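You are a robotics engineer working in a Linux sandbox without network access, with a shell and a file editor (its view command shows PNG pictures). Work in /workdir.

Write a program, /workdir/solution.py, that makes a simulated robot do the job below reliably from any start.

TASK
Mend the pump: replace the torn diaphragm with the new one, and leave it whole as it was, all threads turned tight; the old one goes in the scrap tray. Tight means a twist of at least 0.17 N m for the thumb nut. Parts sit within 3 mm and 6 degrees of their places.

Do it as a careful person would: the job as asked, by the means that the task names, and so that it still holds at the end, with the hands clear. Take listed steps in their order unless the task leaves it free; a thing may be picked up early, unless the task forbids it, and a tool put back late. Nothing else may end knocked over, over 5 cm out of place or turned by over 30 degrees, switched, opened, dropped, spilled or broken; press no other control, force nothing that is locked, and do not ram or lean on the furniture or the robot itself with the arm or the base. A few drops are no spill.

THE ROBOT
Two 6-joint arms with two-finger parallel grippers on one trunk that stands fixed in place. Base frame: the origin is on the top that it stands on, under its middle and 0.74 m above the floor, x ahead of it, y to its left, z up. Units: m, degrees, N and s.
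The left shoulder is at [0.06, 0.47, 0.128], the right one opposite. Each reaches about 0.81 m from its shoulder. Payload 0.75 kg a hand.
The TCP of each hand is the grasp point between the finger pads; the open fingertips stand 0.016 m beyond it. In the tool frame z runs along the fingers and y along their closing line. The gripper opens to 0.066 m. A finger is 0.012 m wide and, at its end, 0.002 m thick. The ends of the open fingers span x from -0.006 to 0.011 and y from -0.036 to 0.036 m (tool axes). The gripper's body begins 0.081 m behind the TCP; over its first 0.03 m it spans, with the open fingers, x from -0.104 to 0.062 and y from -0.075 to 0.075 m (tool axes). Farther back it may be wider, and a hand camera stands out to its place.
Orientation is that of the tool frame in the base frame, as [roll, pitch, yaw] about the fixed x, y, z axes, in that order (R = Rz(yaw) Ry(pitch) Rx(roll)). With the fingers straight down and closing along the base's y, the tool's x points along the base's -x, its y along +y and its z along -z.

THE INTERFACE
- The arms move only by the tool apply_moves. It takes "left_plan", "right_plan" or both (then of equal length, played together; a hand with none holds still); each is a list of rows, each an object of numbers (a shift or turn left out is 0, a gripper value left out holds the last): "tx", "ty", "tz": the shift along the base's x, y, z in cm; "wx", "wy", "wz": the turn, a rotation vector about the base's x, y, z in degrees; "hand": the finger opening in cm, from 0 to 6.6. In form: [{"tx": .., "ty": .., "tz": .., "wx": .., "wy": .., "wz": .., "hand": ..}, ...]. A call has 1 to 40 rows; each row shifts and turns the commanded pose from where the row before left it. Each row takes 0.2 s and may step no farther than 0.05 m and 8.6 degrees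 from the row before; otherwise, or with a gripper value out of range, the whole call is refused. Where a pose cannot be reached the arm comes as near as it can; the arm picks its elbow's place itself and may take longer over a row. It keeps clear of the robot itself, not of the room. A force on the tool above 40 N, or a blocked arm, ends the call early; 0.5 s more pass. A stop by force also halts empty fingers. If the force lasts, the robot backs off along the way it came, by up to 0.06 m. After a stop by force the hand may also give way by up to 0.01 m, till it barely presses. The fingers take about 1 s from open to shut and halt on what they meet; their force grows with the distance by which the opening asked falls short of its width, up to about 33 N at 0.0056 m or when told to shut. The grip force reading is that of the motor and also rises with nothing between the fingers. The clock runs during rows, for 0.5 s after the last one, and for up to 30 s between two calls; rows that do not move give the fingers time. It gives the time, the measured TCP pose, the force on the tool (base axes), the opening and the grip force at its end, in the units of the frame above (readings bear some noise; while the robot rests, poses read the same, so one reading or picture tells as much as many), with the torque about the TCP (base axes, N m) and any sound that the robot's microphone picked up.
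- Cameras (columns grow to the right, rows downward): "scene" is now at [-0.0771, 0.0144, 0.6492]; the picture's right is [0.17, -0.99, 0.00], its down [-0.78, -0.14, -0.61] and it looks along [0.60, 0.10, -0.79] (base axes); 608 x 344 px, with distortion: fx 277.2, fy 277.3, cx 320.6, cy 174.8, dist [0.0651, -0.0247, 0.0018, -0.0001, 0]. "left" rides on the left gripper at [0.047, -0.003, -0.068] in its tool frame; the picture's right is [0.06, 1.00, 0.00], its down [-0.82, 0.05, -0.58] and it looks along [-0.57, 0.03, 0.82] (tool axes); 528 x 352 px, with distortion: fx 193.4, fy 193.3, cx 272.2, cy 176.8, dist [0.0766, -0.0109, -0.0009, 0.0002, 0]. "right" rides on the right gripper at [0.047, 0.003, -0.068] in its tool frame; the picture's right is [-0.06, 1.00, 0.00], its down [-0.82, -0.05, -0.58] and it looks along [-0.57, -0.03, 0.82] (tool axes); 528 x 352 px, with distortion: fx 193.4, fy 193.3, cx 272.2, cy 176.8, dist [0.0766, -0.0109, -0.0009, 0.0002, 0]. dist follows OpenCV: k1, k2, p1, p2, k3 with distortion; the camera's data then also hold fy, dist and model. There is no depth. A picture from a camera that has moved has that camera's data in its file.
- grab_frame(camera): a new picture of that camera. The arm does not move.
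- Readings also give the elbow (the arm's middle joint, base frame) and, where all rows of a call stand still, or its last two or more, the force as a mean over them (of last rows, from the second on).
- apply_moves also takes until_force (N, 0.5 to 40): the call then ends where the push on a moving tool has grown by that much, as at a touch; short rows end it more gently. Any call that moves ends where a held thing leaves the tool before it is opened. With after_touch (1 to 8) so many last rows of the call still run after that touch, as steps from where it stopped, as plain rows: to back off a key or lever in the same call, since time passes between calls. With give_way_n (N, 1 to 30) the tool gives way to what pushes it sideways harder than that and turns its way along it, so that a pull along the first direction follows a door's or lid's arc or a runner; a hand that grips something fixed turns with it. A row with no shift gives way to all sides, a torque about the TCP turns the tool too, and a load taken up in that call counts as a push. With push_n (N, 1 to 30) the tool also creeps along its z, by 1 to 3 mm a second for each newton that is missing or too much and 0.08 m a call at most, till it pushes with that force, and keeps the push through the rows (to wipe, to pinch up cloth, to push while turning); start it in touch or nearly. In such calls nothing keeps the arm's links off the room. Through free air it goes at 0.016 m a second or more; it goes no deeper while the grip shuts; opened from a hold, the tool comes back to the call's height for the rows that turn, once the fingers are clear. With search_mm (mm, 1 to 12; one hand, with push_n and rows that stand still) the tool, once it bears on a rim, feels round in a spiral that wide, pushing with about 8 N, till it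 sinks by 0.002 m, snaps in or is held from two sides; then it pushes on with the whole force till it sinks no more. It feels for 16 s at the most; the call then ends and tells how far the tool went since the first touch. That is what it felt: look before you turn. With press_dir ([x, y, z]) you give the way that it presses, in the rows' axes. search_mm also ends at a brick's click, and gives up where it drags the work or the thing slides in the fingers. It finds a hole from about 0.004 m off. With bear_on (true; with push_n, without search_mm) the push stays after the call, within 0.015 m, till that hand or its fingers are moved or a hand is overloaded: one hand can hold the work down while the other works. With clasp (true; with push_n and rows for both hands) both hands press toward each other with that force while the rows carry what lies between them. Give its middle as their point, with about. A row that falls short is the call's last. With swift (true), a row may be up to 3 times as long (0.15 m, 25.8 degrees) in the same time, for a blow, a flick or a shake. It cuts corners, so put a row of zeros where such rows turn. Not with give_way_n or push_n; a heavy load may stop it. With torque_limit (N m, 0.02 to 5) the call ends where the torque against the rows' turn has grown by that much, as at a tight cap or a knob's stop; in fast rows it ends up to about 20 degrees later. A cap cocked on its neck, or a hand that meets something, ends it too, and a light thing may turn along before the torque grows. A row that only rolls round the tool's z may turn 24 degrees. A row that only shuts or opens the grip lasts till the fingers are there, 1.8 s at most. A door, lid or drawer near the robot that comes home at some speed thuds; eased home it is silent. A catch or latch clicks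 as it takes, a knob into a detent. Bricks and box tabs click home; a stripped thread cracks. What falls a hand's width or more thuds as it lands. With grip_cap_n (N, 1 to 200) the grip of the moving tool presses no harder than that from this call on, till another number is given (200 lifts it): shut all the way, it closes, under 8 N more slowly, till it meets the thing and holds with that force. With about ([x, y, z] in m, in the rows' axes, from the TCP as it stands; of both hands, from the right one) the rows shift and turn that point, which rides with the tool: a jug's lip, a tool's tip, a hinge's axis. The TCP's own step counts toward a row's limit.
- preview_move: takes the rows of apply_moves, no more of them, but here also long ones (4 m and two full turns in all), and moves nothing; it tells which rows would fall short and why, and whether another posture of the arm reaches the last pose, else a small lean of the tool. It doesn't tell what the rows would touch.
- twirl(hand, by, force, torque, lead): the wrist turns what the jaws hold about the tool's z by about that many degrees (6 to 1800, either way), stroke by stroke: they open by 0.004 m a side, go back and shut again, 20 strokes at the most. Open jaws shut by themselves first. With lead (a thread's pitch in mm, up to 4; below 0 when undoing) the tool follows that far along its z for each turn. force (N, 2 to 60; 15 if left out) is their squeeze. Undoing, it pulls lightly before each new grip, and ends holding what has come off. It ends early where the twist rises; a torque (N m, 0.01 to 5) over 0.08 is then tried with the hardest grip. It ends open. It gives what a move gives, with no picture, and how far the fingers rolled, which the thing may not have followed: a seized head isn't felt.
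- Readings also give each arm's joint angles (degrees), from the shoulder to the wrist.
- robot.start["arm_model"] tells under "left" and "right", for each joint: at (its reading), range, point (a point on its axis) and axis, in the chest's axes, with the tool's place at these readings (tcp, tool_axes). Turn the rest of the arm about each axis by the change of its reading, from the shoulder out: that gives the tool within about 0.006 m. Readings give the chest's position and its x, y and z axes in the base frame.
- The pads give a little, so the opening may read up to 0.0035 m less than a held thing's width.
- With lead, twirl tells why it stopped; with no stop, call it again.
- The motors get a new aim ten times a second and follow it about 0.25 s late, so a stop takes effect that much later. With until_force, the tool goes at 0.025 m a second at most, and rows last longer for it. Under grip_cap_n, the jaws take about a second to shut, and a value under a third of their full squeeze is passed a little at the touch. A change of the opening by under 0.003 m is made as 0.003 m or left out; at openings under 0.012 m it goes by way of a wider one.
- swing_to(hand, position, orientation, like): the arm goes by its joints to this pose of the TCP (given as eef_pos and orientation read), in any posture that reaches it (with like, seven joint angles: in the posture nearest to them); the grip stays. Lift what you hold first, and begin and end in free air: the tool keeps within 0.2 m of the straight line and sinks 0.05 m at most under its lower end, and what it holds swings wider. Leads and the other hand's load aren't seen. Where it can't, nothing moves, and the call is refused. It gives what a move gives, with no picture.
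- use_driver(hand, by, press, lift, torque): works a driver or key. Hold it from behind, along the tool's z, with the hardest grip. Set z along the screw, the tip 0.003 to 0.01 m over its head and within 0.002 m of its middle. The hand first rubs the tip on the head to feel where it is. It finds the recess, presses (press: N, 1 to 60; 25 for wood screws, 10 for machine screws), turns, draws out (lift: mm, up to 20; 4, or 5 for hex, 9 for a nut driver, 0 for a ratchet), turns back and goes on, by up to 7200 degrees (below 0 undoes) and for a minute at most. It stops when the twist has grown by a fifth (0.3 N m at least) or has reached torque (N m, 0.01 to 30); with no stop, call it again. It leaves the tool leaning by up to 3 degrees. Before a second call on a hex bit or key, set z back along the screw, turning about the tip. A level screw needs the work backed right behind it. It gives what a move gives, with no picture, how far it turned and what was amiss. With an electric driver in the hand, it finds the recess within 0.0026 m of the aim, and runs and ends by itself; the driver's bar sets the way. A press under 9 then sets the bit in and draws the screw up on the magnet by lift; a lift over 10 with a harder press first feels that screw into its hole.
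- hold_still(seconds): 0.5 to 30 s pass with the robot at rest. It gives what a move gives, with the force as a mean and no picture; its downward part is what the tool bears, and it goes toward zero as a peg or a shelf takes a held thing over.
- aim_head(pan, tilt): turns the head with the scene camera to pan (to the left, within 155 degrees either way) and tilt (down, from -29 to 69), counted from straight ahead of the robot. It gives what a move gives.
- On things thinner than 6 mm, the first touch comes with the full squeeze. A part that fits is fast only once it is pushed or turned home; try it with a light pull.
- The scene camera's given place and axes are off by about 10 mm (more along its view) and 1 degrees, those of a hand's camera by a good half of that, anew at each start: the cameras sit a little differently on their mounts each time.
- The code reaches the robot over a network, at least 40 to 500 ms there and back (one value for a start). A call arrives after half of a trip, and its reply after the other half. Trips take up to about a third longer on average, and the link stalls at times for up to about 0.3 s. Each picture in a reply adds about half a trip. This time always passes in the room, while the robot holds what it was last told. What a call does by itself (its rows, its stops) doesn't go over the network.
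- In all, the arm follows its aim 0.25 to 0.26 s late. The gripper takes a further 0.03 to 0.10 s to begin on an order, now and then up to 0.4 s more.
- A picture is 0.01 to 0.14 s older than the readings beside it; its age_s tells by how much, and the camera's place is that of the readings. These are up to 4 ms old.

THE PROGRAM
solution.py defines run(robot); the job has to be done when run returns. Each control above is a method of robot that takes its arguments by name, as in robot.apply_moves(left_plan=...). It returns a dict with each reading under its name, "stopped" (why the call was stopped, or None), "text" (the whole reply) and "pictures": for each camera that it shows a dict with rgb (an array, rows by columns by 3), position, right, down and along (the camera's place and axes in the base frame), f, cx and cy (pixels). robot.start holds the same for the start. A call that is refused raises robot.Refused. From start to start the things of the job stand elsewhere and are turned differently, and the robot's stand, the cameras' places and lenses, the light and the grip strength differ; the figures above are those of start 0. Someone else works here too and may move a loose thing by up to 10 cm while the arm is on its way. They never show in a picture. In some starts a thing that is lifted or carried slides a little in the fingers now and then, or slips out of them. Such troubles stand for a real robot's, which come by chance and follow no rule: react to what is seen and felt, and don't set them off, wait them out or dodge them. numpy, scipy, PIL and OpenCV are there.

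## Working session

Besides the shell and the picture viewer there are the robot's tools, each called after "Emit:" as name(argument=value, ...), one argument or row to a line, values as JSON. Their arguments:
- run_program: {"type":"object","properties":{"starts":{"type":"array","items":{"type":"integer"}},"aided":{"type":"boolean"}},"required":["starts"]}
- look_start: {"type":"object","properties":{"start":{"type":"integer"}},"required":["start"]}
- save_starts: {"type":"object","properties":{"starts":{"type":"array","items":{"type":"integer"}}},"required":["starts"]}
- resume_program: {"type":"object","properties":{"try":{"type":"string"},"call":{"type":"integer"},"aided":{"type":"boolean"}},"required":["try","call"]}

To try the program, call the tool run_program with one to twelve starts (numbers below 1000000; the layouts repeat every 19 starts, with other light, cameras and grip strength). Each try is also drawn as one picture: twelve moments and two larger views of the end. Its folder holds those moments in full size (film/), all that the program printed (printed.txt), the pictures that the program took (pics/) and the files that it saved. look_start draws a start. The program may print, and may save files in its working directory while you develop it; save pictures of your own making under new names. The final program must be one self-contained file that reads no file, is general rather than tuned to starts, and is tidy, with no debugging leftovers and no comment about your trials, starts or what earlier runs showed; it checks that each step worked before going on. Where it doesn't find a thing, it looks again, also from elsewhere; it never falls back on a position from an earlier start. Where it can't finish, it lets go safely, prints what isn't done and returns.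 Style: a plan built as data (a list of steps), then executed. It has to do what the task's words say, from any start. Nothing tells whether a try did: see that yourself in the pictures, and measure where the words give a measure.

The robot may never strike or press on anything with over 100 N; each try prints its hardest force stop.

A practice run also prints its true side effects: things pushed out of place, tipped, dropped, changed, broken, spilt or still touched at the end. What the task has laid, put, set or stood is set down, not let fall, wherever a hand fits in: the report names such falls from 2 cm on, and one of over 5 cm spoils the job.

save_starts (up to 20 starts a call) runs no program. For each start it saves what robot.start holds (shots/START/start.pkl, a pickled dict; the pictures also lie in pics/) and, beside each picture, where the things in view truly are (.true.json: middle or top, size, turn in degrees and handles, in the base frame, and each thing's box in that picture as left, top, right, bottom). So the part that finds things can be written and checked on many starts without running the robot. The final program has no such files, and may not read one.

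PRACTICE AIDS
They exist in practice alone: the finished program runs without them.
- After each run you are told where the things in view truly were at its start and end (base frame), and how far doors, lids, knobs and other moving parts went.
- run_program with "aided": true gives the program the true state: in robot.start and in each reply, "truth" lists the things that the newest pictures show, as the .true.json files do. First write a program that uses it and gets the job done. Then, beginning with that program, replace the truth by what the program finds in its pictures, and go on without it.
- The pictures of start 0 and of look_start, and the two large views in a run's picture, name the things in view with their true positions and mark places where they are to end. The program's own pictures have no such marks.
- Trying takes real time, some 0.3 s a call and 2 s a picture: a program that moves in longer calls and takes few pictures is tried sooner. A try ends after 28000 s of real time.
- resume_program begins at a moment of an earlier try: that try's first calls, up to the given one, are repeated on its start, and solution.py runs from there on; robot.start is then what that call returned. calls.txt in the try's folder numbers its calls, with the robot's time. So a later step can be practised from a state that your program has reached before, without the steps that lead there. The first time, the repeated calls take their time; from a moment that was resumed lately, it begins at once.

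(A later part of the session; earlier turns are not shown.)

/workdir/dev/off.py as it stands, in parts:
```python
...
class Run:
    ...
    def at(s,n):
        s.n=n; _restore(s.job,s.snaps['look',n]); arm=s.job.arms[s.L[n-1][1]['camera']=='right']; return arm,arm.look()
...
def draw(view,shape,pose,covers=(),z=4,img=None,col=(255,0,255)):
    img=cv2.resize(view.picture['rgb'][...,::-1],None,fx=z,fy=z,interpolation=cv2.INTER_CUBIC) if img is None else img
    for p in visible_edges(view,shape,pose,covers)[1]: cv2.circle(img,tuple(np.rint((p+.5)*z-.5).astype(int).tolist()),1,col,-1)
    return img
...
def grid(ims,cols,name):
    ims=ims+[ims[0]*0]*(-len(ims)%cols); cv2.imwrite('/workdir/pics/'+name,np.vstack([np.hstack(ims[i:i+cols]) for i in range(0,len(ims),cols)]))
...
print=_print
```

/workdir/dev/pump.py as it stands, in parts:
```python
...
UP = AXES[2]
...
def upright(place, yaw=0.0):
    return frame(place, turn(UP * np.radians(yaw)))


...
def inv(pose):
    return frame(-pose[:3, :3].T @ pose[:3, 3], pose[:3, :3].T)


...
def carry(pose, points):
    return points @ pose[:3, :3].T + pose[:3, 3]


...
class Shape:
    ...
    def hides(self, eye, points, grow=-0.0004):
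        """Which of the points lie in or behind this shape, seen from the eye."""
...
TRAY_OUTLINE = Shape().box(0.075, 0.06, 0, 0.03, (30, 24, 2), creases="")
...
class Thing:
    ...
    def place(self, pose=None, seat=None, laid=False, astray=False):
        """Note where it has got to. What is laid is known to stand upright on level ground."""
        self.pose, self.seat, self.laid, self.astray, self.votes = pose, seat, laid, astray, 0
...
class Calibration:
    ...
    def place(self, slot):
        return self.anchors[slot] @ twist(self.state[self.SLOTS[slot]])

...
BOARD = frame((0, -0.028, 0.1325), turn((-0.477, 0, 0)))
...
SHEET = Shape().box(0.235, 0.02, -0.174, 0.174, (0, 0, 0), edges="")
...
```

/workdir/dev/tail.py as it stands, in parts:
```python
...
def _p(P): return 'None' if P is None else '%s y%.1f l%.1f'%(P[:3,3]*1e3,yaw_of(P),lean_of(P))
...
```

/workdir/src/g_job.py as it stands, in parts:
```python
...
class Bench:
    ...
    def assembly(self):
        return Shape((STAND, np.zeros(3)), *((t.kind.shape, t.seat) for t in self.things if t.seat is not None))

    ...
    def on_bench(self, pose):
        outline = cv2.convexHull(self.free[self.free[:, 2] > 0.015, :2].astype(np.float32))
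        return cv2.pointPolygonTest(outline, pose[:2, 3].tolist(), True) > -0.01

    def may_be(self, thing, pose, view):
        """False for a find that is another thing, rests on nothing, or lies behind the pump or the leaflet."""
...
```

Emit:
run_program(
  starts=[620,621,622,623,624,625,626,627,628,629,630,631],
  aided=true,
)

```text
start 620: the program ran to its end; ended at 1504 s after 757 calls; force stops 0; side effects: none; picture: runs/055_start620/film.png
truly, at the start (base frame, m): new diaphragm middle [0.1, -0.087, 0.006], turned 55.0 degrees; valve head middle [0.117, 0.06, 0.124], turned 45.0 degrees; thumb nut middle [0.117, 0.034, 0.146], turned 45.0 degrees; thumb nut middle [0.117, 0.086, 0.146], turned 45.0 degrees; torn diaphragm middle [0.117, 0.06, 0.104], turned 45.0 degrees; mend scrap top [0.354, 0.168, 0.004], turned 22.0 degrees; scrap tray middle [0.354, 0.168, 0.015], turned 22.0 degrees
truly, at the end (base frame, m): new diaphragm middle [0.1, -0.087, 0.006], turned 55.0 degrees; valve head middle [0.117, 0.06, 0.124], turned 45.0 degrees; thumb nut middle [0.275, 0.118, 0.011], turned -102.0 degrees; thumb nut middle [0.117, 0.086, 0.146], turned 45.0 degrees; torn diaphragm middle [0.117, 0.06, 0.104], turned 45.0 degrees; mend scrap top [0.356, 0.169, 0.004], turned 23.0 degrees
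[117] DROP path [([160.0, 258.0, 9.0], 0), ([117.0, 86.0, 146.0], 0)]
[146] RESULT True 29
[158] DROP pump [([98.0, -19.0, 21.0], 0), ([117.0, 86.0, 146.0], 0)]
[220] RESULT True 62
[230] DROP stud [([166.0, 14.0, 9.0], 180), ([117.0, 86.0, 146.0], 0)]
[278] back: the fingers stopped short on the way down
[396] RESULT True 166
[401] DROP path [([144.0, 117.0, 21.0], 0), ([117.0, 86.0, 146.0], 0)]
[417] back: the fingers missed the first nut
[506] RESULT True 105
[510] DROP path [([203.0, 216.0, 9.0], 0), ([117.0, 86.0, 146.0], 0)]
[535] RESULT True 25
[540] DROP path [([201.0, 218.0, 9.0], 0), ([117.0, 86.0, 146.0], 0)]
[565] RESULT True 25
[577] DROP pump [([319.0, -72.0, 9.0], 0), ([117.0, 86.0, 146.0], 0)]
[646] RESULT True 69
[651] DROP path [([275.0, 118.0, 11.0], 90), ([117.0, 86.0, 146.0], 0)]
[678] back: the fingers stopped short on the way down
[703] back: the fingers stopped short on the way down
[728] back: the fingers stopped short on the way down
[754] back: the fingers stopped short on the way down
[754] RESULT False 103
calls 757 real 1103 s {'aim_head': 11, 'grab_frame': 104, 'swing_to': 1, 'apply_moves': 846, 'hold_still': 8} cpu 86

start 621: the program ran to its end; ended at 1435 s after 833 calls; force stops 0; side effects: none; picture: runs/055_start621/film.png
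truly, at the start (base frame, m): new diaphragm middle [0.121, -0.243, 0.006], turned -147.0 degrees; valve head middle [0.117, 0.06, 0.124], turned 45.0 degrees; thumb nut middle [0.117, 0.034, 0.146], turned 45.0 degrees; thumb nut middle [0.117, 0.086, 0.146], turned 45.0 degrees; torn diaphragm middle [0.117, 0.06, 0.104], turned 45.0 degrees; mend scrap top [0.191, 0.243, 0.004], turned 50.0 degrees; scrap tray middle [0.191, 0.243, 0.015], turned 50.0 degrees
truly, at the end (base frame, m): new diaphragm middle [0.121, -0.243, 0.006], turned -147.0 degrees; valve head middle [0.117, 0.06, 0.124], turned 45.0 degrees; thumb nut middle [0.382, 0.14, 0.009], turned 85.0 degrees; thumb nut middle [0.117, 0.086, 0.146], turned 45.0 degrees; torn diaphragm middle [0.117, 0.06, 0.104], turned 45.0 degrees; mend scrap top [0.191, 0.243, 0.004], turned 50.0 degrees; scrap tray middle [0.191, 0.243, 0.015], turned 50.0 degrees
[125] DROP path [([251.0, 120.0, 11.0], 90), ([117.0, 86.0, 146.0], 0)]
[224] RESULT True 99
[228] DROP path []
[333] RESULT True 105
[337] DROP path [([329.0, 108.0, 11.0], 90), ([117.0, 86.0, 146.0], 0)]
[430] RESULT True 93
[437] DROP pump [([297.0, -157.0, 9.0], 180), ([117.0, 86.0, 146.0], 0)]
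[474] back: the first nut does not lie as it did
[571] RESULT True 134
[575] DROP path [([271.0, 128.0, 9.0], 0), ([117.0, 86.0, 146.0], 0)]
[598] RESULT True 23
[602] DROP path [([333.0, 332.0, 11.0], 90), ([117.0, 86.0, 146.0], 0)]
[624] back: the first nut does not lie as it did
[688] RESULT True 86
[692] DROP low [([384.0, 364.0, 10.0], 40), ([117.0, 86.0, 146.0], 0)]
[749] RESULT True 57
[753] DROP path [([476.0, 56.0, 9.0], 0), ([117.0, 86.0, 146.0], 0)]
[820] RESULT True 67
calls 833 real 1090 s {'aim_head': 12, 'grab_frame': 126, 'swing_to': 1, 'apply_moves': 839, 'hold_still': 8} cpu 63

start 622: the program ran to its end; ended at 986 s after 553 calls; force stops 0; side effects: none; picture: runs/055_start622/film.png
truly, at the start (base frame, m): new diaphragm middle [0.194, 0.287, 0.006], turned 51.0 degrees; valve head middle [0.131, 0.046, 0.124], turned -135.0 degrees; thumb nut middle [0.131, 0.072, 0.146], turned -135.0 degrees; thumb nut middle [0.131, 0.02, 0.146], turned -135.0 degrees; torn diaphragm middle [0.131, 0.046, 0.104], turned -135.0 degrees; mend scrap top [0.046, -0.192, 0.004], turned -158.0 degrees; repair leaflet middle [0.435, 0.112, 0.133], turned -139.0 degrees
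truly, at the end (base frame, m): new diaphragm middle [0.194, 0.287, 0.006], turned 51.0 degrees; valve head middle [0.131, 0.046, 0.124], turned -135.0 degrees; thumb nut middle [0.35, 0.406, 0.009], turned 141.0 degrees; thumb nut middle [0.131, 0.02, 0.146], turned -135.0 degrees; torn diaphragm middle [0.131, 0.046, 0.104], turned -135.0 degrees; mend scrap top [0.046, -0.192, 0.004], turned -158.0 degrees
[122] DROP pump [([128.0, 46.0, 146.0], 0), ([131.0, 20.0, 146.0], 0)]
[168] RESULT True 46
[173] DROP low [([84.0, 191.0, 9.0], 0), ([131.0, 20.0, 146.0], 0)]
[199] RESULT True 26
[206] DROP pump [([73.0, 83.0, 9.0], 0), ([131.0, 20.0, 146.0], 0)]
[283] RESULT True 77
[287] DROP low [([84.0, 193.0, 9.0], 0), ([131.0, 20.0, 146.0], 0)]
[314] RESULT True 27
[318] DROP path [([96.0, 163.0, 9.0], 0), ([131.0, 20.0, 146.0], 0)]
[344] RESULT True 26
[349] DROP low [([79.0, 191.0, 10.0], 40), ([131.0, 20.0, 146.0], 0)]
[414] RESULT True 65
[418] DROP low [([83.0, 192.0, 9.0], 0), ([131.0, 20.0, 146.0], 0)]
[449] RESULT True 31
[457] DROP stud [([319.0, 413.0, 12.0], 90), ([131.0, 20.0, 146.0], 0)]
[540] RESULT True 83
calls 553 real 765 s {'aim_head': 10, 'grab_frame': 90, 'swing_to': 2, 'apply_moves': 588, 'hold_still': 8} cpu 54

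start 623: the program ran to its end; ended at 867 s after 451 calls; force stops 0; side effects: none; picture: runs/055_start623/film.png
truly, at the start (base frame, m): new diaphragm middle [0.112, -0.061, 0.006], turned -49.0 degrees; valve head middle [0.117, 0.06, 0.124], turned 45.0 degrees; thumb nut middle [0.117, 0.034, 0.146], turned 45.0 degrees; thumb nut middle [0.117, 0.086, 0.146], turned 45.0 degrees; torn diaphragm middle [0.117, 0.06, 0.104], turned 45.0 degrees; mend scrap top [0.363, 0.161, 0.004], turned 41.0 degrees; scrap tray middle [0.363, 0.161, 0.015], turned 41.0 degrees
truly, at the end (base frame, m): new diaphragm middle [0.112, -0.061, 0.006], turned -49.0 degrees; valve head middle [0.117, 0.06, 0.124], turned 45.0 degrees; thumb nut middle [0.305, 0.241, 0.011], turned 96.0 degrees; thumb nut middle [0.105, 0.359, 0.011], turned -111.0 degrees; torn diaphragm middle [0.117, 0.06, 0.104], turned 45.0 degrees; mend scrap top [0.364, 0.159, 0.004], turned 41.0 degrees
[128] DROP path [([174.0, 184.0, 9.0], 0), ([117.0, 86.0, 146.0], 0)]
[154] RESULT True 26
[159] DROP path [([305.0, 241.0, 11.0], 90), ([117.0, 86.0, 146.0], 0)]
[183] back: the fingers stopped short on the way down
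[206] back: the fingers stopped short on the way down
[233] back: the fingers stopped short on the way down
[254] back: the fingers stopped short on the way down
[254] RESULT False 95
[325] DROP low [([305.0, 241.0, 11.0], 90), ([162.0, 230.0, 9.0], 0)]
[351] RESULT True 26
[355] DROP path [([305.0, 241.0, 11.0], 90), ([159.0, 216.0, 9.0], 0)]
[381] RESULT True 26
[393] DROP pump [([305.0, 241.0, 11.0], 90), ([105.0, 359.0, 11.0], 90)]
[422] back: no hand can get at the second nut
[431] back: no hand can get at the second nut
[440] back: no hand can get at the second nut
[449] back: no hand can get at the second nut
[449] RESULT False 56
calls 451 real 664 s {'aim_head': 11, 'grab_frame': 65, 'swing_to': 1, 'apply_moves': 531, 'hold_still': 5} cpu 37

start 624: the program ran to its end; ended at 1821 s after 939 calls; force stops 0; side effects: none; picture: runs/055_start624/film.png
truly, at the start (base frame, m): new diaphragm middle [0.276, -0.174, 0.006], turned 122.0 degrees; valve head middle [0.09, -0.075, 0.124], turned 90.0 degrees; thumb nut middle [0.108, -0.094, 0.146], turned 90.0 degrees; thumb nut middle [0.071, -0.057, 0.146], turned 90.0 degrees; torn diaphragm middle [0.09, -0.075, 0.104], turned 90.0 degrees; mend scrap top [0.136, 0.101, 0.004], turned 91.0 degrees
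truly, at the end (base frame, m): new diaphragm middle [0.276, -0.174, 0.006], turned 122.0 degrees; valve head middle [0.09, -0.075, 0.124], turned 90.0 degrees; thumb nut middle [0.142, -0.224, 0.009], turned 163.0 degrees; thumb nut middle [0.071, -0.057, 0.146], turned 90.0 degrees; torn diaphragm middle [0.09, -0.075, 0.104], turned 90.0 degrees; mend scrap top [0.136, 0.101, 0.004], turned 91.0 degrees
[119] DROP low [([142.0, -224.0, 9.0], 0), ([71.0, -57.0, 146.0], 0)]
[147] RESULT True 28
[159] DROP stud [([159.0, -143.0, 9.0], 0), ([71.0, -57.0, 146.0], 0)]
[198] RESULT True 39
[203] DROP path [([17.0, -160.0, 9.0], 180), ([71.0, -57.0, 146.0], 0)]
[315] back: the first nut slipped out of the fingers
[346] RESULT True 143
[351] DROP low [([140.0, -226.0, 9.0], 0), ([71.0, -57.0, 146.0], 0)]
[389] RESULT True 38
[395] DROP stud [([108.0, -94.0, 151.0], 0), ([71.0, -57.0, 146.0], 0)]
[421] back: the first nut does not come loose
[459] RESULT True 64
[464] DROP low [([143.0, -226.0, 9.0], 0), ([71.0, -57.0, 146.0], 0)]
[491] RESULT True 27
[495] DROP low [([172.0, -199.0, 9.0], 180), ([71.0, -57.0, 146.0], 0)]
[527] back: the first nut slipped out of the fingers
[591] RESULT True 96
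[592] go: the first nut slipped out of the fingers
[711] DROP pump [([-11.0, -247.0, 11.0], 90), ([71.0, -57.0, 146.0], 0)]
[797] back: the first nut slipped out of the fingers
[925] RESULT True 214
calls 939 real 1289 s {'aim_head': 11, 'grab_frame': 137, 'swing_to': 4, 'apply_moves': 1012, 'hold_still': 10} cpu 75

start 625: the program ran to its end; ended at 1111 s after 592 calls; force stops 0; side effects: mend nut0 is still touched; picture: runs/055_start625/film.png
truly, at the start (base frame, m): new diaphragm middle [0.159, -0.031, 0.006], turned -47.0 degrees; valve head middle [0.36, -0.075, 0.124], turned -90.0 degrees; thumb nut middle [0.342, -0.056, 0.146], turned -90.0 degrees; thumb nut middle [0.379, -0.093, 0.146], turned -90.0 degrees; torn diaphragm middle [0.36, -0.075, 0.104], turned -90.0 degrees; mend scrap top [0.254, -0.308, 0.004], turned -110.0 degrees; scrap tray middle [0.254, -0.308, 0.015], turned -110.0 degrees; spare switch box middle [0.51, 0.693, 0.016], turned -92.0 degrees
truly, at the end (base frame, m): new diaphragm middle [0.159, -0.031, 0.006], turned -47.0 degrees; valve head middle [0.36, -0.075, 0.124], turned -90.0 degrees; thumb nut middle [0.237, -0.155, 0.054], turned -122.0 degrees; thumb nut middle [0.379, -0.093, 0.146], turned -90.0 degrees; torn diaphragm middle [0.36, -0.075, 0.104], turned -90.0 degrees; mend scrap top [0.254, -0.308, 0.004], turned -110.0 degrees; scrap tray middle [0.254, -0.308, 0.015], turned -110.0 degrees; spare switch box middle [0.51, 0.693, 0.016], turned -92.0 degrees
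[123] DROP path [([259.0, -72.0, 11.0], 90), ([379.0, -93.0, 146.0], 0)]
[191] RESULT True 68
[199] DROP pump [([362.0, -66.0, 146.0], 0), ([379.0, -93.0, 146.0], 0)]
[239] RESULT True 40
[244] DROP path [([292.0, -107.0, 9.0], 180), ([379.0, -93.0, 146.0], 0)]
[343] RESULT True 99
[347] DROP low [([189.0, -187.0, 9.0], 0), ([379.0, -93.0, 146.0], 0)]
[372] RESULT True 25
[376] DROP path [([285.0, -154.0, 11.0], 90), ([379.0, -93.0, 146.0], 0)]
[474] RESULT True 98
[486] DROP stud [([241.0, -57.0, 11.0], 46), ([379.0, -93.0, 146.0], 0)]
[561] RESULT True 75
[565] DROP path [([236.0, -156.0, 9.0], 0), ([379.0, -93.0, 146.0], 0)]
[590] RESULT True 25
[590] go: the right arm has no clear way
[591] go: the right arm has no clear way
[592] go: the right arm has no clear way
[592] go: the right arm has no clear way
calls 592 real 824 s {'aim_head': 10, 'grab_frame': 92, 'swing_to': 1, 'apply_moves': 636, 'hold_still': 7} cpu 53

start 626: the program ran to its end; ended at 2464 s after 1150 calls; force stops 0; side effects: none; picture: runs/055_start626/film.png
truly, at the start (base frame, m): new diaphragm middle [0.233, -0.119, 0.006], turned -122.0 degrees; valve head middle [0.117, 0.06, 0.124], turned 45.0 degrees; thumb nut middle [0.117, 0.034, 0.146], turned 45.0 degrees; thumb nut middle [0.117, 0.086, 0.146], turned 45.0 degrees; torn diaphragm middle [0.117, 0.06, 0.104], turned 45.0 degrees; mend scrap top [0.383, 0.136, 0.004], turned 68.0 degrees; scrap tray middle [0.383, 0.136, 0.015], turned 68.0 degrees
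truly, at the end (base frame, m): new diaphragm middle [0.243, -0.133, 0.006], turned -136.0 degrees; valve head middle [0.117, 0.06, 0.124], turned 45.0 degrees; thumb nut middle [0.231, -0.092, 0.011], turned -138.0 degrees; thumb nut middle [0.204, 0.211, 0.009], turned 27.0 degrees; torn diaphragm middle [0.117, 0.06, 0.104], turned 45.0 degrees
[123] DROP path [([405.0, 292.0, 10.0], 41), ([117.0, 86.0, 146.0], 0)]
[198] back: the first nut slipped out of the fingers
[293] RESULT True 170
[305] DROP pump [([231.0, -92.0, 11.0], 90), ([117.0, 86.0, 146.0], 0)]
[392] back: the first nut is not to be seen
[472] back: the first nut is not to be seen
[560] back: the first nut is not to be seen
[648] back: the first nut is not to be seen
[648] RESULT False 343
[736] DROP stud [([231.0, -92.0, 11.0], 90)]
[778] back: the second nut slipped out of the fingers
[849] RESULT True 113
[853] DROP low [([231.0, -92.0, 11.0], 90), ([255.0, 203.0, 9.0], 0)]
[881] RESULT True 28
[885] DROP path [([231.0, -92.0, 11.0], 90), ([302.0, 159.0, 11.0], 90)]
[918] back: the fingers stopped short on the way down
[1013] RESULT True 128
[1017] DROP path [([231.0, -92.0, 11.0], 90), ([235.0, 182.0, 9.0], 0)]
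[1041] RESULT True 24
[1052] DROP stud [([231.0, -92.0, 11.0], 90), ([81.0, 133.0, 9.0], 0)]
[1103] RESULT True 51
[1108] DROP low [([231.0, -92.0, 11.0], 90), ([204.0, 212.0, 9.0], 0)]
[1135] RESULT True 27
calls 1150 real 1863 s {'aim_head': 33, 'grab_frame': 218, 'swing_to': 3, 'apply_moves': 1291, 'hold_still': 8} cpu 209

start 627: the program ran to its end; ended at 1529 s after 717 calls; force stops 0; side effects: none; picture: runs/055_start627/film.png
truly, at the start (base frame, m): new diaphragm middle [0.237, -0.078, 0.006], turned 163.0 degrees; valve head middle [0.152, 0.095, 0.124], turned 45.0 degrees; thumb nut middle [0.152, 0.069, 0.146], turned 45.0 degrees; thumb nut middle [0.152, 0.122, 0.146], turned 45.0 degrees; torn diaphragm middle [0.152, 0.095, 0.104], turned 45.0 degrees; mend scrap top [0.401, 0.158, 0.004], turned 76.0 degrees; scrap tray middle [0.401, 0.158, 0.015], turned 76.0 degrees
truly, at the end (base frame, m): new diaphragm middle [0.237, -0.078, 0.006], turned 163.0 degrees; valve head middle [0.152, 0.095, 0.124], turned 45.0 degrees; thumb nut middle [0.429, 0.063, 0.011], turned 2.0 degrees; thumb nut middle [-0.038, 0.337, 0.011], turned 178.0 degrees; torn diaphragm middle [0.152, 0.095, 0.104], turned 45.0 degrees; mend scrap top [0.401, 0.158, 0.004], turned 76.0 degrees
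[120] DROP path [([227.0, 224.0, 9.0], 0), ([152.0, 122.0, 146.0], 0)]
[151] RESULT True 31
[163] DROP stud [([184.0, -202.0, 11.0], 90), ([152.0, 122.0, 146.0], 0)]
[254] RESULT True 91
[264] DROP pump [([429.0, 63.0, 11.0], 90), ([152.0, 122.0, 146.0], 0)]
[319] back: the first nut does not lie between the fingers
[334] back: the first nut does not lie as it did
[361] back: the first nut does not lie between the fingers
[392] back: the first nut does not lie between the fingers
[392] RESULT False 128
[476] DROP low [([429.0, 63.0, 11.0], 90), ([242.0, 251.0, 9.0], 0)]
[502] RESULT True 26
[506] DROP path [([429.0, 63.0, 11.0], 90), ([182.0, 153.0, 21.0], 0)]
[576] RESULT True 70
[580] DROP low [([429.0, 63.0, 11.0], 90), ([245.0, 249.0, 9.0], 0)]
[607] RESULT True 27
[620] DROP stud [([429.0, 63.0, 11.0], 90), ([-38.0, 337.0, 11.0], 90)]
[663] back: no hand can get at the second nut
[680] back: no hand can get at the second nut
[697] back: no hand can get at the second nut
[714] back: no hand can get at the second nut
[714] RESULT False 94
calls 717 real 1242 s {'aim_head': 13, 'grab_frame': 109, 'swing_to': 1, 'apply_moves': 862, 'hold_still': 7} cpu 155

start 628: the program ran to its end; ended at 1997 s after 812 calls; force stops 0; side effects: none; picture: runs/055_start628/film.png
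truly, at the start (base frame, m): new diaphragm middle [0.266, -0.128, 0.006], turned -29.0 degrees; valve head middle [0.152, 0.095, 0.124], turned 45.0 degrees; thumb nut middle [0.152, 0.069, 0.146], turned 45.0 degrees; thumb nut middle [0.152, 0.122, 0.146], turned 45.0 degrees; torn diaphragm middle [0.152, 0.095, 0.104], turned 45.0 degrees; mend scrap top [0.18, 0.277, 0.004], turned 15.0 degrees; scrap tray middle [0.18, 0.277, 0.015], turned 15.0 degrees
truly, at the end (base frame, m): new diaphragm middle [0.266, -0.128, 0.006], turned -29.0 degrees; valve head middle [0.152, 0.095, 0.124], turned 44.0 degrees; thumb nut middle [0.141, 0.029, 0.023], turned 63.0 degrees; torn diaphragm middle [0.152, 0.095, 0.104], turned 45.0 degrees; scrap tray middle [0.18, 0.277, 0.015], turned 15.0 degrees
[112] DROP path [([333.0, 132.0, 9.0], 0), ([152.0, 122.0, 146.0], 0)]
[140] RESULT True 28
[144] DROP path [([287.0, 158.0, 9.0], 0), ([152.0, 122.0, 146.0], 0)]
[179] RESULT True 35
[191] DROP pump [([141.0, 29.0, 23.0], 90), ([152.0, 122.0, 146.0], 0)]
[240] back: the first nut does not lie between the fingers
[261] back: the first nut does not lie as it did
[279] back: the first nut does not lie as it did
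[297] back: the first nut does not lie as it did
[297] RESULT False 106
[377] DROP stud [([141.0, 29.0, 23.0], 90), ([152.0, 122.0, 151.0], 0)]
[395] RESULT True 18
[403] DROP stud [([141.0, 29.0, 23.0], 90), ([152.0, 122.0, 151.0], 0)]
[424] back: the second nut does not come loose
[469] RESULT True 66
[477] DROP stud [([141.0, 29.0, 23.0], 90), ([28.0, 188.0, 11.0], 90)]
[561] back: the second nut is not to be seen
[646] back: the second nut is not to be seen
[728] back: the second nut is not to be seen
[810] back: the second nut is not to be seen
[810] RESULT False 333
calls 812 real 2242 s {'aim_head': 30, 'grab_frame': 128, 'swing_to': 1, 'apply_moves': 1051, 'hold_still': 6} cpu 857

start 629: the program ran to its end; ended at 1267 s after 687 calls; force stops 0; side effects: none; picture: runs/055_start629/film.png
truly, at the start (base frame, m): new diaphragm middle [0.284, -0.072, 0.006], turned 11.0 degrees; valve head middle [0.152, 0.095, 0.124], turned 45.0 degrees; thumb nut middle [0.152, 0.069, 0.146], turned 45.0 degrees; thumb nut middle [0.152, 0.122, 0.146], turned 45.0 degrees; torn diaphragm middle [0.152, 0.095, 0.104], turned 45.0 degrees; mend scrap top [0.365, 0.251, 0.004], turned 26.0 degrees; scrap tray middle [0.365, 0.251, 0.015], turned 26.0 degrees
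truly, at the end (base frame, m): new diaphragm middle [0.284, -0.072, 0.006], turned 11.0 degrees; valve head middle [0.152, 0.095, 0.124], turned 45.0 degrees; thumb nut middle [0.337, 0.094, 0.009], turned 51.0 degrees; thumb nut middle [0.152, 0.122, 0.146], turned 45.0 degrees; torn diaphragm middle [0.152, 0.095, 0.104], turned 45.0 degrees; mend scrap top [0.365, 0.251, 0.004], turned 26.0 degrees; scrap tray middle [0.365, 0.251, 0.015], turned 26.0 degrees
[115] DROP pump [([224.0, 172.0, 9.0], 180), ([152.0, 122.0, 146.0], 0)]
[222] back: the first nut slipped out of the fingers
[289] RESULT True 174
[302] DROP stud [([152.0, 69.0, 151.0], 0), ([152.0, 122.0, 146.0], 0)]
[319] back: the first nut slipped out of the fingers
[337] RESULT True 35
[341] DROP path [([160.0, -37.0, 10.0], 41), ([152.0, 122.0, 146.0], 0)]
[401] RESULT True 60
[408] DROP pump [([232.0, 46.0, 9.0], 0), ([152.0, 122.0, 146.0], 0)]
[442] RESULT True 34
[447] DROP path [([269.0, 96.0, 9.0], 0), ([152.0, 122.0, 146.0], 0)]
[474] RESULT True 27
[478] DROP path [([256.0, 95.0, 9.0], 0), ([152.0, 122.0, 146.0], 0)]
[502] RESULT True 24
[506] DROP path [([304.0, 95.0, 9.0], 0), ([152.0, 122.0, 146.0], 0)]
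[529] RESULT True 23
[539] DROP stud []
[583] back: the first nut slipped out of the fingers
[674] RESULT True 135
calls 687 real 961 s {'aim_head': 10, 'grab_frame': 116, 'swing_to': 3, 'apply_moves': 741, 'hold_still': 9} cpu 57

start 630: the program ran to its end; ended at 2205 s after 1038 calls; force stops 0; side effects: none; picture: runs/055_start630/film.png
truly, at the start (base frame, m): new diaphragm middle [0.104, 0.146, 0.006], turned 156.0 degrees; valve head middle [0.131, 0.046, 0.124], turned -135.0 degrees; thumb nut middle [0.131, 0.072, 0.146], turned -135.0 degrees; thumb nut middle [0.131, 0.02, 0.146], turned -135.0 degrees; torn diaphragm middle [0.131, 0.046, 0.104], turned -135.0 degrees; mend scrap top [0.084, -0.127, 0.004], turned -164.0 degrees; repair leaflet middle [0.441, 0.163, 0.133], turned -149.0 degrees; scrap tray middle [0.084, -0.127, 0.015], turned -164.0 degrees
truly, at the end (base frame, m): thumb nut middle [0.346, 0.35, 0.009], turned 19.0 degrees; mend scrap top [0.084, -0.127, 0.004], turned -164.0 degrees; repair leaflet middle [0.441, 0.163, 0.133], turned -149.0 degrees
[126] DROP stud [([134.0, 54.0, 149.0], 90), ([131.0, 20.0, 146.0], 0)]
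[239] RESULT True 113
[244] DROP path [([252.0, 241.0, 9.0], 0), ([131.0, 20.0, 146.0], 0)]
[275] RESULT True 31
[287] DROP pump [([150.0, 62.0, 146.0], 180), ([131.0, 20.0, 146.0], 0)]
[401] RESULT True 114
[406] DROP path [([189.0, 132.0, 9.0], 0), ([131.0, 20.0, 146.0], 0)]
[499] back: the first nut is not to be seen
[571] back: the first nut is not to be seen
[643] back: the first nut is not to be seen
[715] back: the first nut is not to be seen
[715] RESULT False 309
[798] DROP low [([293.0, 310.0, 9.0], 0)]
[825] RESULT True 27
[830] DROP path [([189.0, 132.0, 9.0], 0), ([338.0, 332.0, 9.0], 180)]
[928] RESULT True 98
[932] DROP low [([336.0, 338.0, 9.0], 0)]
[960] RESULT True 28
[964] DROP low [([340.0, 346.0, 10.0], 41)]
[1024] RESULT True 60
calls 1038 real 2689 s {'aim_head': 31, 'grab_frame': 162, 'swing_to': 1, 'apply_moves': 1194, 'hold_still': 8} cpu 1107

start 631: the program ran to its end; ended at 1502 s after 672 calls; force stops 0; side effects: mend nut1 on the floor; picture: runs/055_start631/film.png
truly, at the start (base frame, m): new diaphragm middle [0.432, -0.063, 0.006], turned 51.0 degrees; valve head middle [0.187, -0.131, 0.124], turned 135.0 degrees; thumb nut middle [0.214, -0.131, 0.146], turned 135.0 degrees; thumb nut middle [0.161, -0.131, 0.146], turned 135.0 degrees; torn diaphragm middle [0.187, -0.131, 0.104], turned 135.0 degrees; mend scrap top [0.138, 0.117, 0.004], turned 171.0 degrees; repair leaflet middle [0.377, -0.471, 0.133], turned 135.0 degrees
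truly, at the end (base frame, m): new diaphragm middle [0.432, -0.063, 0.006], turned 51.0 degrees; valve head middle [0.187, -0.131, 0.124], turned 135.0 degrees; thumb nut middle [0.123, -0.367, 0.011], turned -116.0 degrees; thumb nut middle [-1.343, -0.756, -0.731], turned 84.0 degrees; torn diaphragm middle [0.187, -0.131, 0.104], turned 135.0 degrees; mend scrap top [0.138, 0.117, 0.004], turned 171.0 degrees; repair leaflet middle [0.377, -0.471, 0.133], turned 135.0 degrees
[135] DROP pump [([181.0, -156.0, 146.0], 180), ([161.0, -131.0, 146.0], 0)]
[218] back: the first nut is not to be seen
[247] back: the first nut does not lie as it did
[261] back: the first nut does not lie as it did
[291] back: the first nut slipped out of the fingers
[291] RESULT False 156
[378] DROP stud [([123.0, -367.0, 11.0], 90), ([159.0, -130.0, 152.0], 20)]
[400] RESULT True 22
[405] DROP path [([123.0, -367.0, 11.0], 90), ([114.0, -163.0, 9.0], 0)]
[433] RESULT True 28
[438] DROP path [([123.0, -367.0, 11.0], 90), ([89.0, -170.0, 9.0], 0)]
[465] RESULT True 27
[470] DROP path [([123.0, -367.0, 11.0], 90), ([-1313.0, -788.0, -726.0], 155)]
[522] back: the second nut is not where it was
[571] back: the second nut is not to be seen
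[620] back: the second nut is not to be seen
[669] back: the second nut is not to be seen
[669] RESULT False 199
calls 672 real 1203 s {'aim_head': 36, 'grab_frame': 105, 'swing_to': 2, 'apply_moves': 798, 'hold_still': 5} cpu 166
```

```bash
cd /workdir; awk '$1>=404 && $1<=440' runs/055_start630/trace.txt | cut -c1-200 | head -70; echo; awk '$1>=580' runs/055_start625/trace.txt | cut -c1-200 | grep -v 'search\|fit#' | head -40
```

```text
 404    SOUND ['heard: thud']
 406 !! DROP path [([189.0, 132.0, 9.0], 0), ([131.0, 20.0, 146.0], 0)]
 406 STEP back
 406 > recover
 407 > fetch first nut left
 407 > find first nut [193.  132.1 198. ] y-30.4 l0.3
 407 > sight left first nut
 407     route left [array([191., 135., 218.]), array([163., 183., 110.])]
 410       search 1.01 [193.  132.1   0. ] y0.0 l0.0 0.89 [319.  195.1   0. ] y0.0 l0.0
 410       search 1.01 [188.1 135.6  12. ] y0.0 l0.0 0.69 [224.1 135.6  12. ] y0.0 l0.0
 410       search 0.83 [225.6 128.1  36. ] y0.0 l0.0 0.11 [90.6 89.1 36. ] y0.0 l0.0
 410       search 0.83 [209.1 135.6  98. ] y0.0 l0.0 0.50 [225.6 120.6  98. ] y0.0 l0.0
 410       search 0.21 [215.1 135.6 138. ] y0.0 l0.0 0.05 [162.6 135.6 138. ] y0.0 l0.0
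 410       search 0.69 [225.6 126.6 110. ] y0.0 l0.0 0.25 [206.1 135.6 110. ] y0.0 l0.0
 410       search 0.69 [225.6 126.6 108.7] y0.0 l0.0 0.30 [206.1 135.6 108.7] y0.0 l0.0
 410     route left [array([162., 185., 140.]), array([267., 180., 170.])]
 413       search 1.01 [191.5 130.6   0. ] y0.0 l0.0 0.96 [278.5 106.6   0. ] y0.0 l0.0
 413       search 1.01 [197.1 135.6  12. ] y0.0 l0.0 0.90 [225.6  90.6  12. ] y0.0 l0.0
 413       search 0.48 [161.1  18.6  36. ] y0.0 l0.0 0.38 [185.1  39.6  36. ] y0.0 l0.0
 413       search 0.81 [ 78.6 -41.4  98. ] y0.0 l0.0 0.54 [221.1  84.6  98. ] y0.0 l0.0
 413       search 1.00 [143.1  29.1 138. ] y0.0 l0.0 0.67 [129.6  12.6 138. ] y0.0 l0.0
 413       search 0.84 [ 86.1 -29.4 110. ] y0.0 l0.0 0.69 [102.6 -15.9 110. ] y0.0 l0.0
 413       search 0.82 [ 83.1 -32.4 108.7] y0.0 l0.0 0.72 [ 99.6 -18.9 108.7] y0.0 l0.0
 413     route left [array([267., 180., 210.]), array([173., 126., 210.]), array([173., 126., 170.])]
 417       search 1.01 [194.5 132.1   0. ] y0.0 l0.0 0.92 [230.5 135.1   0. ] y0.0 l0.0
 417       search 1.01 [191.1 131.1  12. ] y0.0 l0.0 0.90 [225.6 132.6  12. ] y0.0 l0.0
 417       search 1.01 [185.1 126.6  36. ] y0.0 l0.0 0.91 [218.1 128.1  36. ] y0.0 l0.0
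 417       search 0.85 [195.6 119.1  98. ] y0.0 l0.0 0.77 [159.6  89.1  98. ] y0.0 l0.0
 417       search 0.96 [204.6  62.1 138. ] y0.0 l0.0 0.81 [191.1  81.6 138. ] y0.0 l0.0
 417       search 0.82 [191.1 116.1 110. ] y0.0 l0.0 0.79 [225.6  47.1 110. ] y0.0 l0.0
 417       search 0.81 [191.1 116.1 108.7] y0.0 l0.0 0.79 [225.6  47.1 108.7] y0.0 l0.0
 417       lie [181.1  81.7  12. ] y0.0 l0.0
 417       fit#86 q0.19 [ 0.1 -4.1  0.   0.3 -0.3 -0. ]
 417     track first nut None None
 417     route left [array([296., 468., 334.])]
 420       search 1.01 [197.5 155.    0. ] y0.0 l0.0 0.93 [202.5  45.    0. ] y0.0 l0.0
 420 > sight left first nut
 420     route left [array([167., 206., 110.])]
 422       search 1.01 [193. 131.   0.] y0.0 l0.0 0.87 [254.5  90.5   0. ] y0.0 l0.0
 422       search 0.98 [189.6 135.6  12. ] y0.0 l0.0 0.60 [225.6 134.1  12. ] y0.0 l0.0
 422       search 0.78 [225.6 131.1  36. ] y0.0 l0.0 0.05 [165.6 135.6  36. ] y0.0 l0.0
 422       search 0.63 [221.1 132.6  98. ] y0.0 l0.0 0.06 [189.6  17.1  98. ] y0.0 l0.0
 422       search 0.04 [ 45.6 -44.4 138. ] y0.0 l0.0 0.04 [ 68.1 -44.4 138. ] y0.0 l0.0
 422       search 0.68 [225.6 134.1 110. ] y0.0 l0.0 0.06 [179.1  62.1 110. ] y0.0 l0.0
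 422       search 0.66 [225.6 134.1 108.7] y0.0 l0.0 0.06 [180.6  56.1 108.7] y0.0 l0.0
 422     route left [array([203., 153., 140.]), array([203., 153., 110.])]
 425       search 1.01 [191.5 131.    0. ] y0.0 l0.0 0.89 [287.5 167.    0. ] y0.0 l0.0
 425       search 1.01 [195.6 131.1  12. ] y0.0 l0.0 0.63 [225.6 128.1  12. ] y0.0 l0.0
 425       search 1.00 [204.6 129.6  36. ] y0.0 l0.0 0.56 [215.1  69.6  36. ] y0.0 l0.0
 425       search 0.43 [206.1  65.1  98. ] y0.0 l0.0 0.32 [218.1 125.1  98. ] y0.0 l0.0
 425       search 0.07 [225.6  99.6 138. ] y0.0 l0.0 0.05 [171.6 135.6 138. ] y0.0 l0.0
 425       search 0.36 [212.1  75.6 110. ] y0.0 l0.0 0.22 [224.1 125.1 110. ] y0.0 l0.0
 425       search 0.39 [212.1  74.1 108.7] y0.0 l0.0 0.24 [222.6 125.1 108.7] y0.0 l0.0
 425     route left [array([203., 152., 140.]), array([296., 468., 334.])]
 431       search 1.01 [180. 145.   0.] y0.0 l0.0 1.00 [187.5  17.5   0. ] y0.0 l0.0
 431       search 1.01 [207.5 155.    0. ] y0.0 l0.0 0.95 [220.  65.   0.] y0.0 l0.0
 431 > sight right first nut
 435       search 1.01 [177.5 132.5   0. ] y0.0 l0.0 0.98 [205.    7.5   0. ] y0.0 l0.0
 435       search 0.89 [347.5  -7.5   0. ] y0.0 l0.0 0.29 [370.    2.5   0. ] y0.0 l0.0
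 435 > sight right first nut
 435     route right [array([ 277., -129.,  220.])]
 437       search 0.64 [322.  -19.5   0. ] y0.0 l0.0 0.60 [367.   9.   0.] y0.0 l0.0
 437       search 0.29 [135.6 -44.4  12. ] y0.0 l0.0 0.10 [93.6 14.1 12. ] y0.0 l0.0
 437       search 0.64 [ 74.1 131.1  36. ] y0.0 l0.0 0.10 [ 53.1 132.6  36. ] y0.0 l0.0
 437       search 0.98 [111.6  53.1  98. ] y0.0 l0.0 0.14 [128.1  39.6  98. ] y0.0 l0.0
 437       search 1.01 [144.6  -0.9 138. ] y0.0 l0.0 0.10 [176.1 -44.4 138. ] y0.0 l0.0
 437       search 1.01 [122.1  36.6 110. ] y0.0 l0.0 0.10 [204.6 -23.4 110. ] y0.0 l0.0
 437       search 1.01 [120.6  39.6 108.7] y0.0 l0.0 0.10 [203.1 -21.9 108.7] y0.0 l0.0
 437       lie [327.6  -8.3   0. ] y0.0 l0.0
 437       fit#87 q0.28 [ -7.6 -11.5  -3.9  -0.1   1.2   0. ]

 580     settle [ 0.1 -0.9 -0.6  0.  -0.1  0.1]
 586     lower [-0.1 -0.2  0.7  0.   0.1 -0. ] F[0.6 0.1 1.8]
 586     settle [-0.1 -0.2  0.7  0.   0.1 -0. ]
 587     track first nut [ 226.1 -147.1   -0.1] y-0.0 l0.8 [1.0]
 587 > shut_on right first nut
 590     grip [ 1.9 -0.1 19.6 -0.   0.1  0. ] gap 0.0227 square True world [ 228.  -146.1   37.6] y90.2 l1.0
 590 !! RESULT True 25
 590 STEP go
 590 > fetch first nut right
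 590 !! go: the right arm has no clear way
 590 > recover
 591 > fetch first nut right
 591 !! go: the right arm has no clear way
 591 > recover
 592 > fetch first nut right
 592 !! go: the right arm has no clear way
 592 > recover
 592 > fetch first nut right
 592 !! go: the right arm has no clear way
```

```bash
cd /workdir; awk '$1>=650 && $1<=730' runs/055_start620/trace.txt | cut -c1-200 | grep -v 'search\|fit#' | head -70; echo; awk '$1>=159 && $1<=210' runs/055_start623/trace.txt | cut -c1-200 | grep -v 'search\|fit#' | head -50
```

```text
 651 !! DROP path [([275.0, 118.0, 11.0], 90), ([117.0, 86.0, 146.0], 0)]
 651 STEP back
 651 > recover
 652 > fetch first nut left
 652 > find first nut [186.9 177.5 211.1] y-59.9 l1.0
 652 > sight left first nut
 652     route left [array([162., 234., 112.])]
 654       lie [281.4 113.7   0. ] y0.0 l0.0
 654     track first nut [279.2 116.   -0.7] y-0.0 l0.6 [0.07]
 654     route left [array([326., 153., 111.])]
 656       lie [283.8 117.7   4.5] y-135.0 l45.0
 656     track first nut [272.6 116.7  11.7] y-16.4 l88.6 [0.24]
 656     confirm first nut True
 656 > take_up first nut left
 656 > sight left first nut
 656     route left [array([246., 174., 124.])]
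 658       lie [287.1 117.5   4.5] y-150.0 l45.0
 658     track first nut [270.8 115.6  11.2] y168.4 l90.9 [0.0]
 658     route left [array([318., 152., 123.])]
 660       lie [274.2 118.7  12. ] y-30.0 l90.0
 660     track first nut [272.3 116.6  11.6] y-14.9 l89.3 [0.0]
 660     confirm first nut True
 660 > sight right first nut
 660     route left [array([291., 476., 337.])]
 661     route right [array([231.,  35., 176.])]
 663       lie [279.1 122.1   0. ] y0.0 l0.0
 663     track first nut [269.1 128.6  11.9] y-13.0 l87.7 [0.0]
 663     route right [array([273., -15., 227.])]
 665       lie [267.6 122.6  12. ] y-15.0 l90.0
 665     track first nut [266.7 121.6  11.7] y171.7 l90.5 [0.0]
 665     confirm first nut True
 665 > sight left first nut
 665     route right [array([ 299., -476.,  332.])]
 666     route left [array([240., 178., 124.])]
 668       lie [287.  117.9   4.5] y-150.0 l45.0
 668     track first nut [269.9 117.1  12.3] y169.3 l91.6 [0.0]
 668     route left [array([317., 154., 124.])]
 670       lie [271.3 116.1  12. ] y-15.0 l90.0
 670     track first nut [271.2 115.8  10.8] y-14.5 l88.8 [0.18]
 670     confirm first nut True
 670     route left [array([317., 154., 210.]), array([288., 121.,  65.])]
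 674     track first nut [270.4 115.7   9.6] y-14.0 l88.1 [0.0]
 676     settle [-0.4 -0.3 -0.5  0.1  0.   0. ]
 678     lower [ 0.4  0.6 23.9 -0.1  0.1  0.1] F[ 5.7 -3.9 13.2]
 678 !! back: the fingers stopped short on the way down
 678 > recover
 680 > fetch first nut left
 680 > take_up first nut left
 680 > sight left first nut
 680     route left [array([287., 121., 210.]), array([244., 172., 122.])]
 683       lie [287.  117.9   4.5] y-150.0 l45.0
 683     track first nut [271.  115.6  10.6] y166.8 l90.0 [0.0]
 683     route left [array([318., 152., 122.])]
 685       lie [271.7 116.   12. ] y-15.0 l90.0
 685     track first nut [271.9 116.2  11.1] y-15.0 l89.1 [0.15]
 685     confirm first nut True
 685 > sight right first nut
 685     route left [array([292., 476., 337.])]
 686     route right [array([230.,  35., 176.])]
 688       lie [287.3 126.4  12. ] y-150.0 l90.0
 688     track first nut [267.2 122.4  11.3] y168.5 l90.1 [0.0]
 688     route right [array([270., -21., 226.])]
 690       lie [269.8 125.8  12. ] y-30.0 l90.0
 690     track first nut [267.8 122.2  11.8] y171.2 l90.7 [0.0]
 690     confirm first nut True
 690 > sight left first nut
 690     route right [array([ 299., -476.,  332.])]
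 691     route left [array([241., 179., 124.])]
 693       lie [287.4 117.8   4.5] y-150.0 l45.0
 693     track first nut [270.5 116.4  11.8] y168.0 l91.8 [0.05]

 159 !! DROP path [([305.0, 241.0, 11.0], 90), ([117.0, 86.0, 146.0], 0)]
 159 STEP back
 159 > recover
 160 > fetch first nut left
 160 > find first nut [166.1 148.5 197.6] y-59.9 l0.9
 160 > sight left first nut
 160     route left [array([141., 207., 109.])]
 162       lie [325.1 239.9  12. ] y-165.0 l90.0
 162     track first nut [323.  239.4  12.1] y-168.7 l88.7 [0.62]
 162     route left [array([318., 304., 121.])]
 164       lie [304.7 239.4  12. ] y0.0 l90.0
 164     track first nut [304.7 238.2  12.7] y-175.9 l91.2 [0.0]
 164     confirm first nut True
 164 > take_up first nut left
 164 > sight left first nut
 164     route left [array([254., 276., 121.])]
 166       lie [305.3 235.3  12. ] y15.0 l90.0
 166     track first nut [305.1 237.   11.4] y-171.5 l90.3 [0.21]
 166     route left [array([327., 294., 120.])]
 168       lie [305.5 239.3  12. ] y0.0 l90.0
 168     track first nut [304.8 237.6  11.2] y3.8 l88.2 [0.0]
 168     confirm first nut True
 168 > sight left first nut
 168     route left [array([254., 276., 120.])]
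 170       lie [304.6 235.5  12. ] y15.0 l90.0
 170     track first nut [305.1 236.6  11.6] y-170.1 l90.9 [0.36]
 170     route left [array([327., 294., 120.])]
 172       lie [305.5 238.8  12. ] y0.0 l90.0
 172     track first nut [304.8 237.3  11.4] y4.2 l89.4 [0.0]
 172     confirm first nut True
 172     route left [array([326., 294., 140.]), array([317., 248.,  64.])]
 176     track first nut None None
 176       lie [304.5 238.   12. ] y0.0 l90.0
 176     track first nut [303.8 237.4  10.2] y4.8 l87.4 [0.0]
 177     settle [ 0.1  0.2 -0.6  0.3 -0.1  0.1]
 183     lower [ 0.1 -0.3 15.2 -0.7  0.  -0.1] F[ 3.1  1.9 13.9]
 183 !! back: the fingers stopped short on the way down
 183 > recover
 185 > fetch first nut left
 185 > take_up first nut left
 185 > sight left first nut
 185     route left [array([315., 248., 210.]), array([253., 275., 119.])]
 188       lie [305.2 235.3  12. ] y15.0 l90.0
 188     track first nut [305.1 236.8  11.5] y-171.3 l90.3 [0.27]
 188     route left [array([327., 294., 120.])]
 190       lie [304.7 239.   12. ] y0.0 l90.0
 190     track first nut [304.4 237.3  10.9] y3.9 l88.7 [0.0]
 190     confirm first nut True
 190 > sight left first nut
 190     route left [array([254., 275., 119.])]
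```

```bash
cd /workdir/dev; cat > t64.py <<'E'
from off import *
from off import _p,_OUT
R=Run('055_start630'); arm,v=R.at(410); job=R.job; t=job.nuts[0]; P=upright((0.193,0.132,0))
print([(x.name,_p(x.pose),x.astray,x.seat) for x in job.things],_p(job.leaflet),_p(job.pump),job.on_bench(P),job.may_be(t,P,v))
eye=v.place[:3,3]; top=P[None,:3,3]+UP*0.015
print(SHEET.hides(carry(inv(job.leaflet@BOARD),eye),carry(inv(job.leaflet@BOARD),top)),job.assembly().hides(carry(inv(job.pump),eye),carry(inv(job.pump),top)))
ims=[v.picture['rgb'][...,::-1]]
for s,ns in ((620,(674,676)),(623,(176,)),(626,(310,313)),(627,(316,330)),(628,(237,258,490,495))):
    R=Run(f'055_start{s}')
    for n in ns:
        n=min(R.looks,key=lambda k:abs(k-n)); arm,v=R.at(n); img=v.picture['rgb'][...,::-1].copy(); job=R.job
        if s in(620,623,627):
            T=job.tray; img=draw(v,TRAY_OUTLINE,inv(v.place)@T,z=1)
        cv2.putText(img,'%d %d'%(s,n),(10,30),0,.7,(255,255,255),2); ims.append(img)
grid(ims,3,'a.png')
E
python t64.py
```

```text
[('first nut', '[193.  132.1 198. ] y-30.4 l0.3', True, None), ('second nut', 'None', False, array([0. , 0. , 0.1])), ('head', 'None', False, array([0. , 0. , 0.1])), ('torn diaphragm', 'None', False, array([0. , 0. , 0.1])), ('new diaphragm', '[108.7 145.9  -0.4] y156.1 l0.0', False, None)] [440. 156.   0.] y-149.5 l0.0 [135.6  45.6  -0.1] y-135.1 l0.1 True False
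[ True] [False]
```

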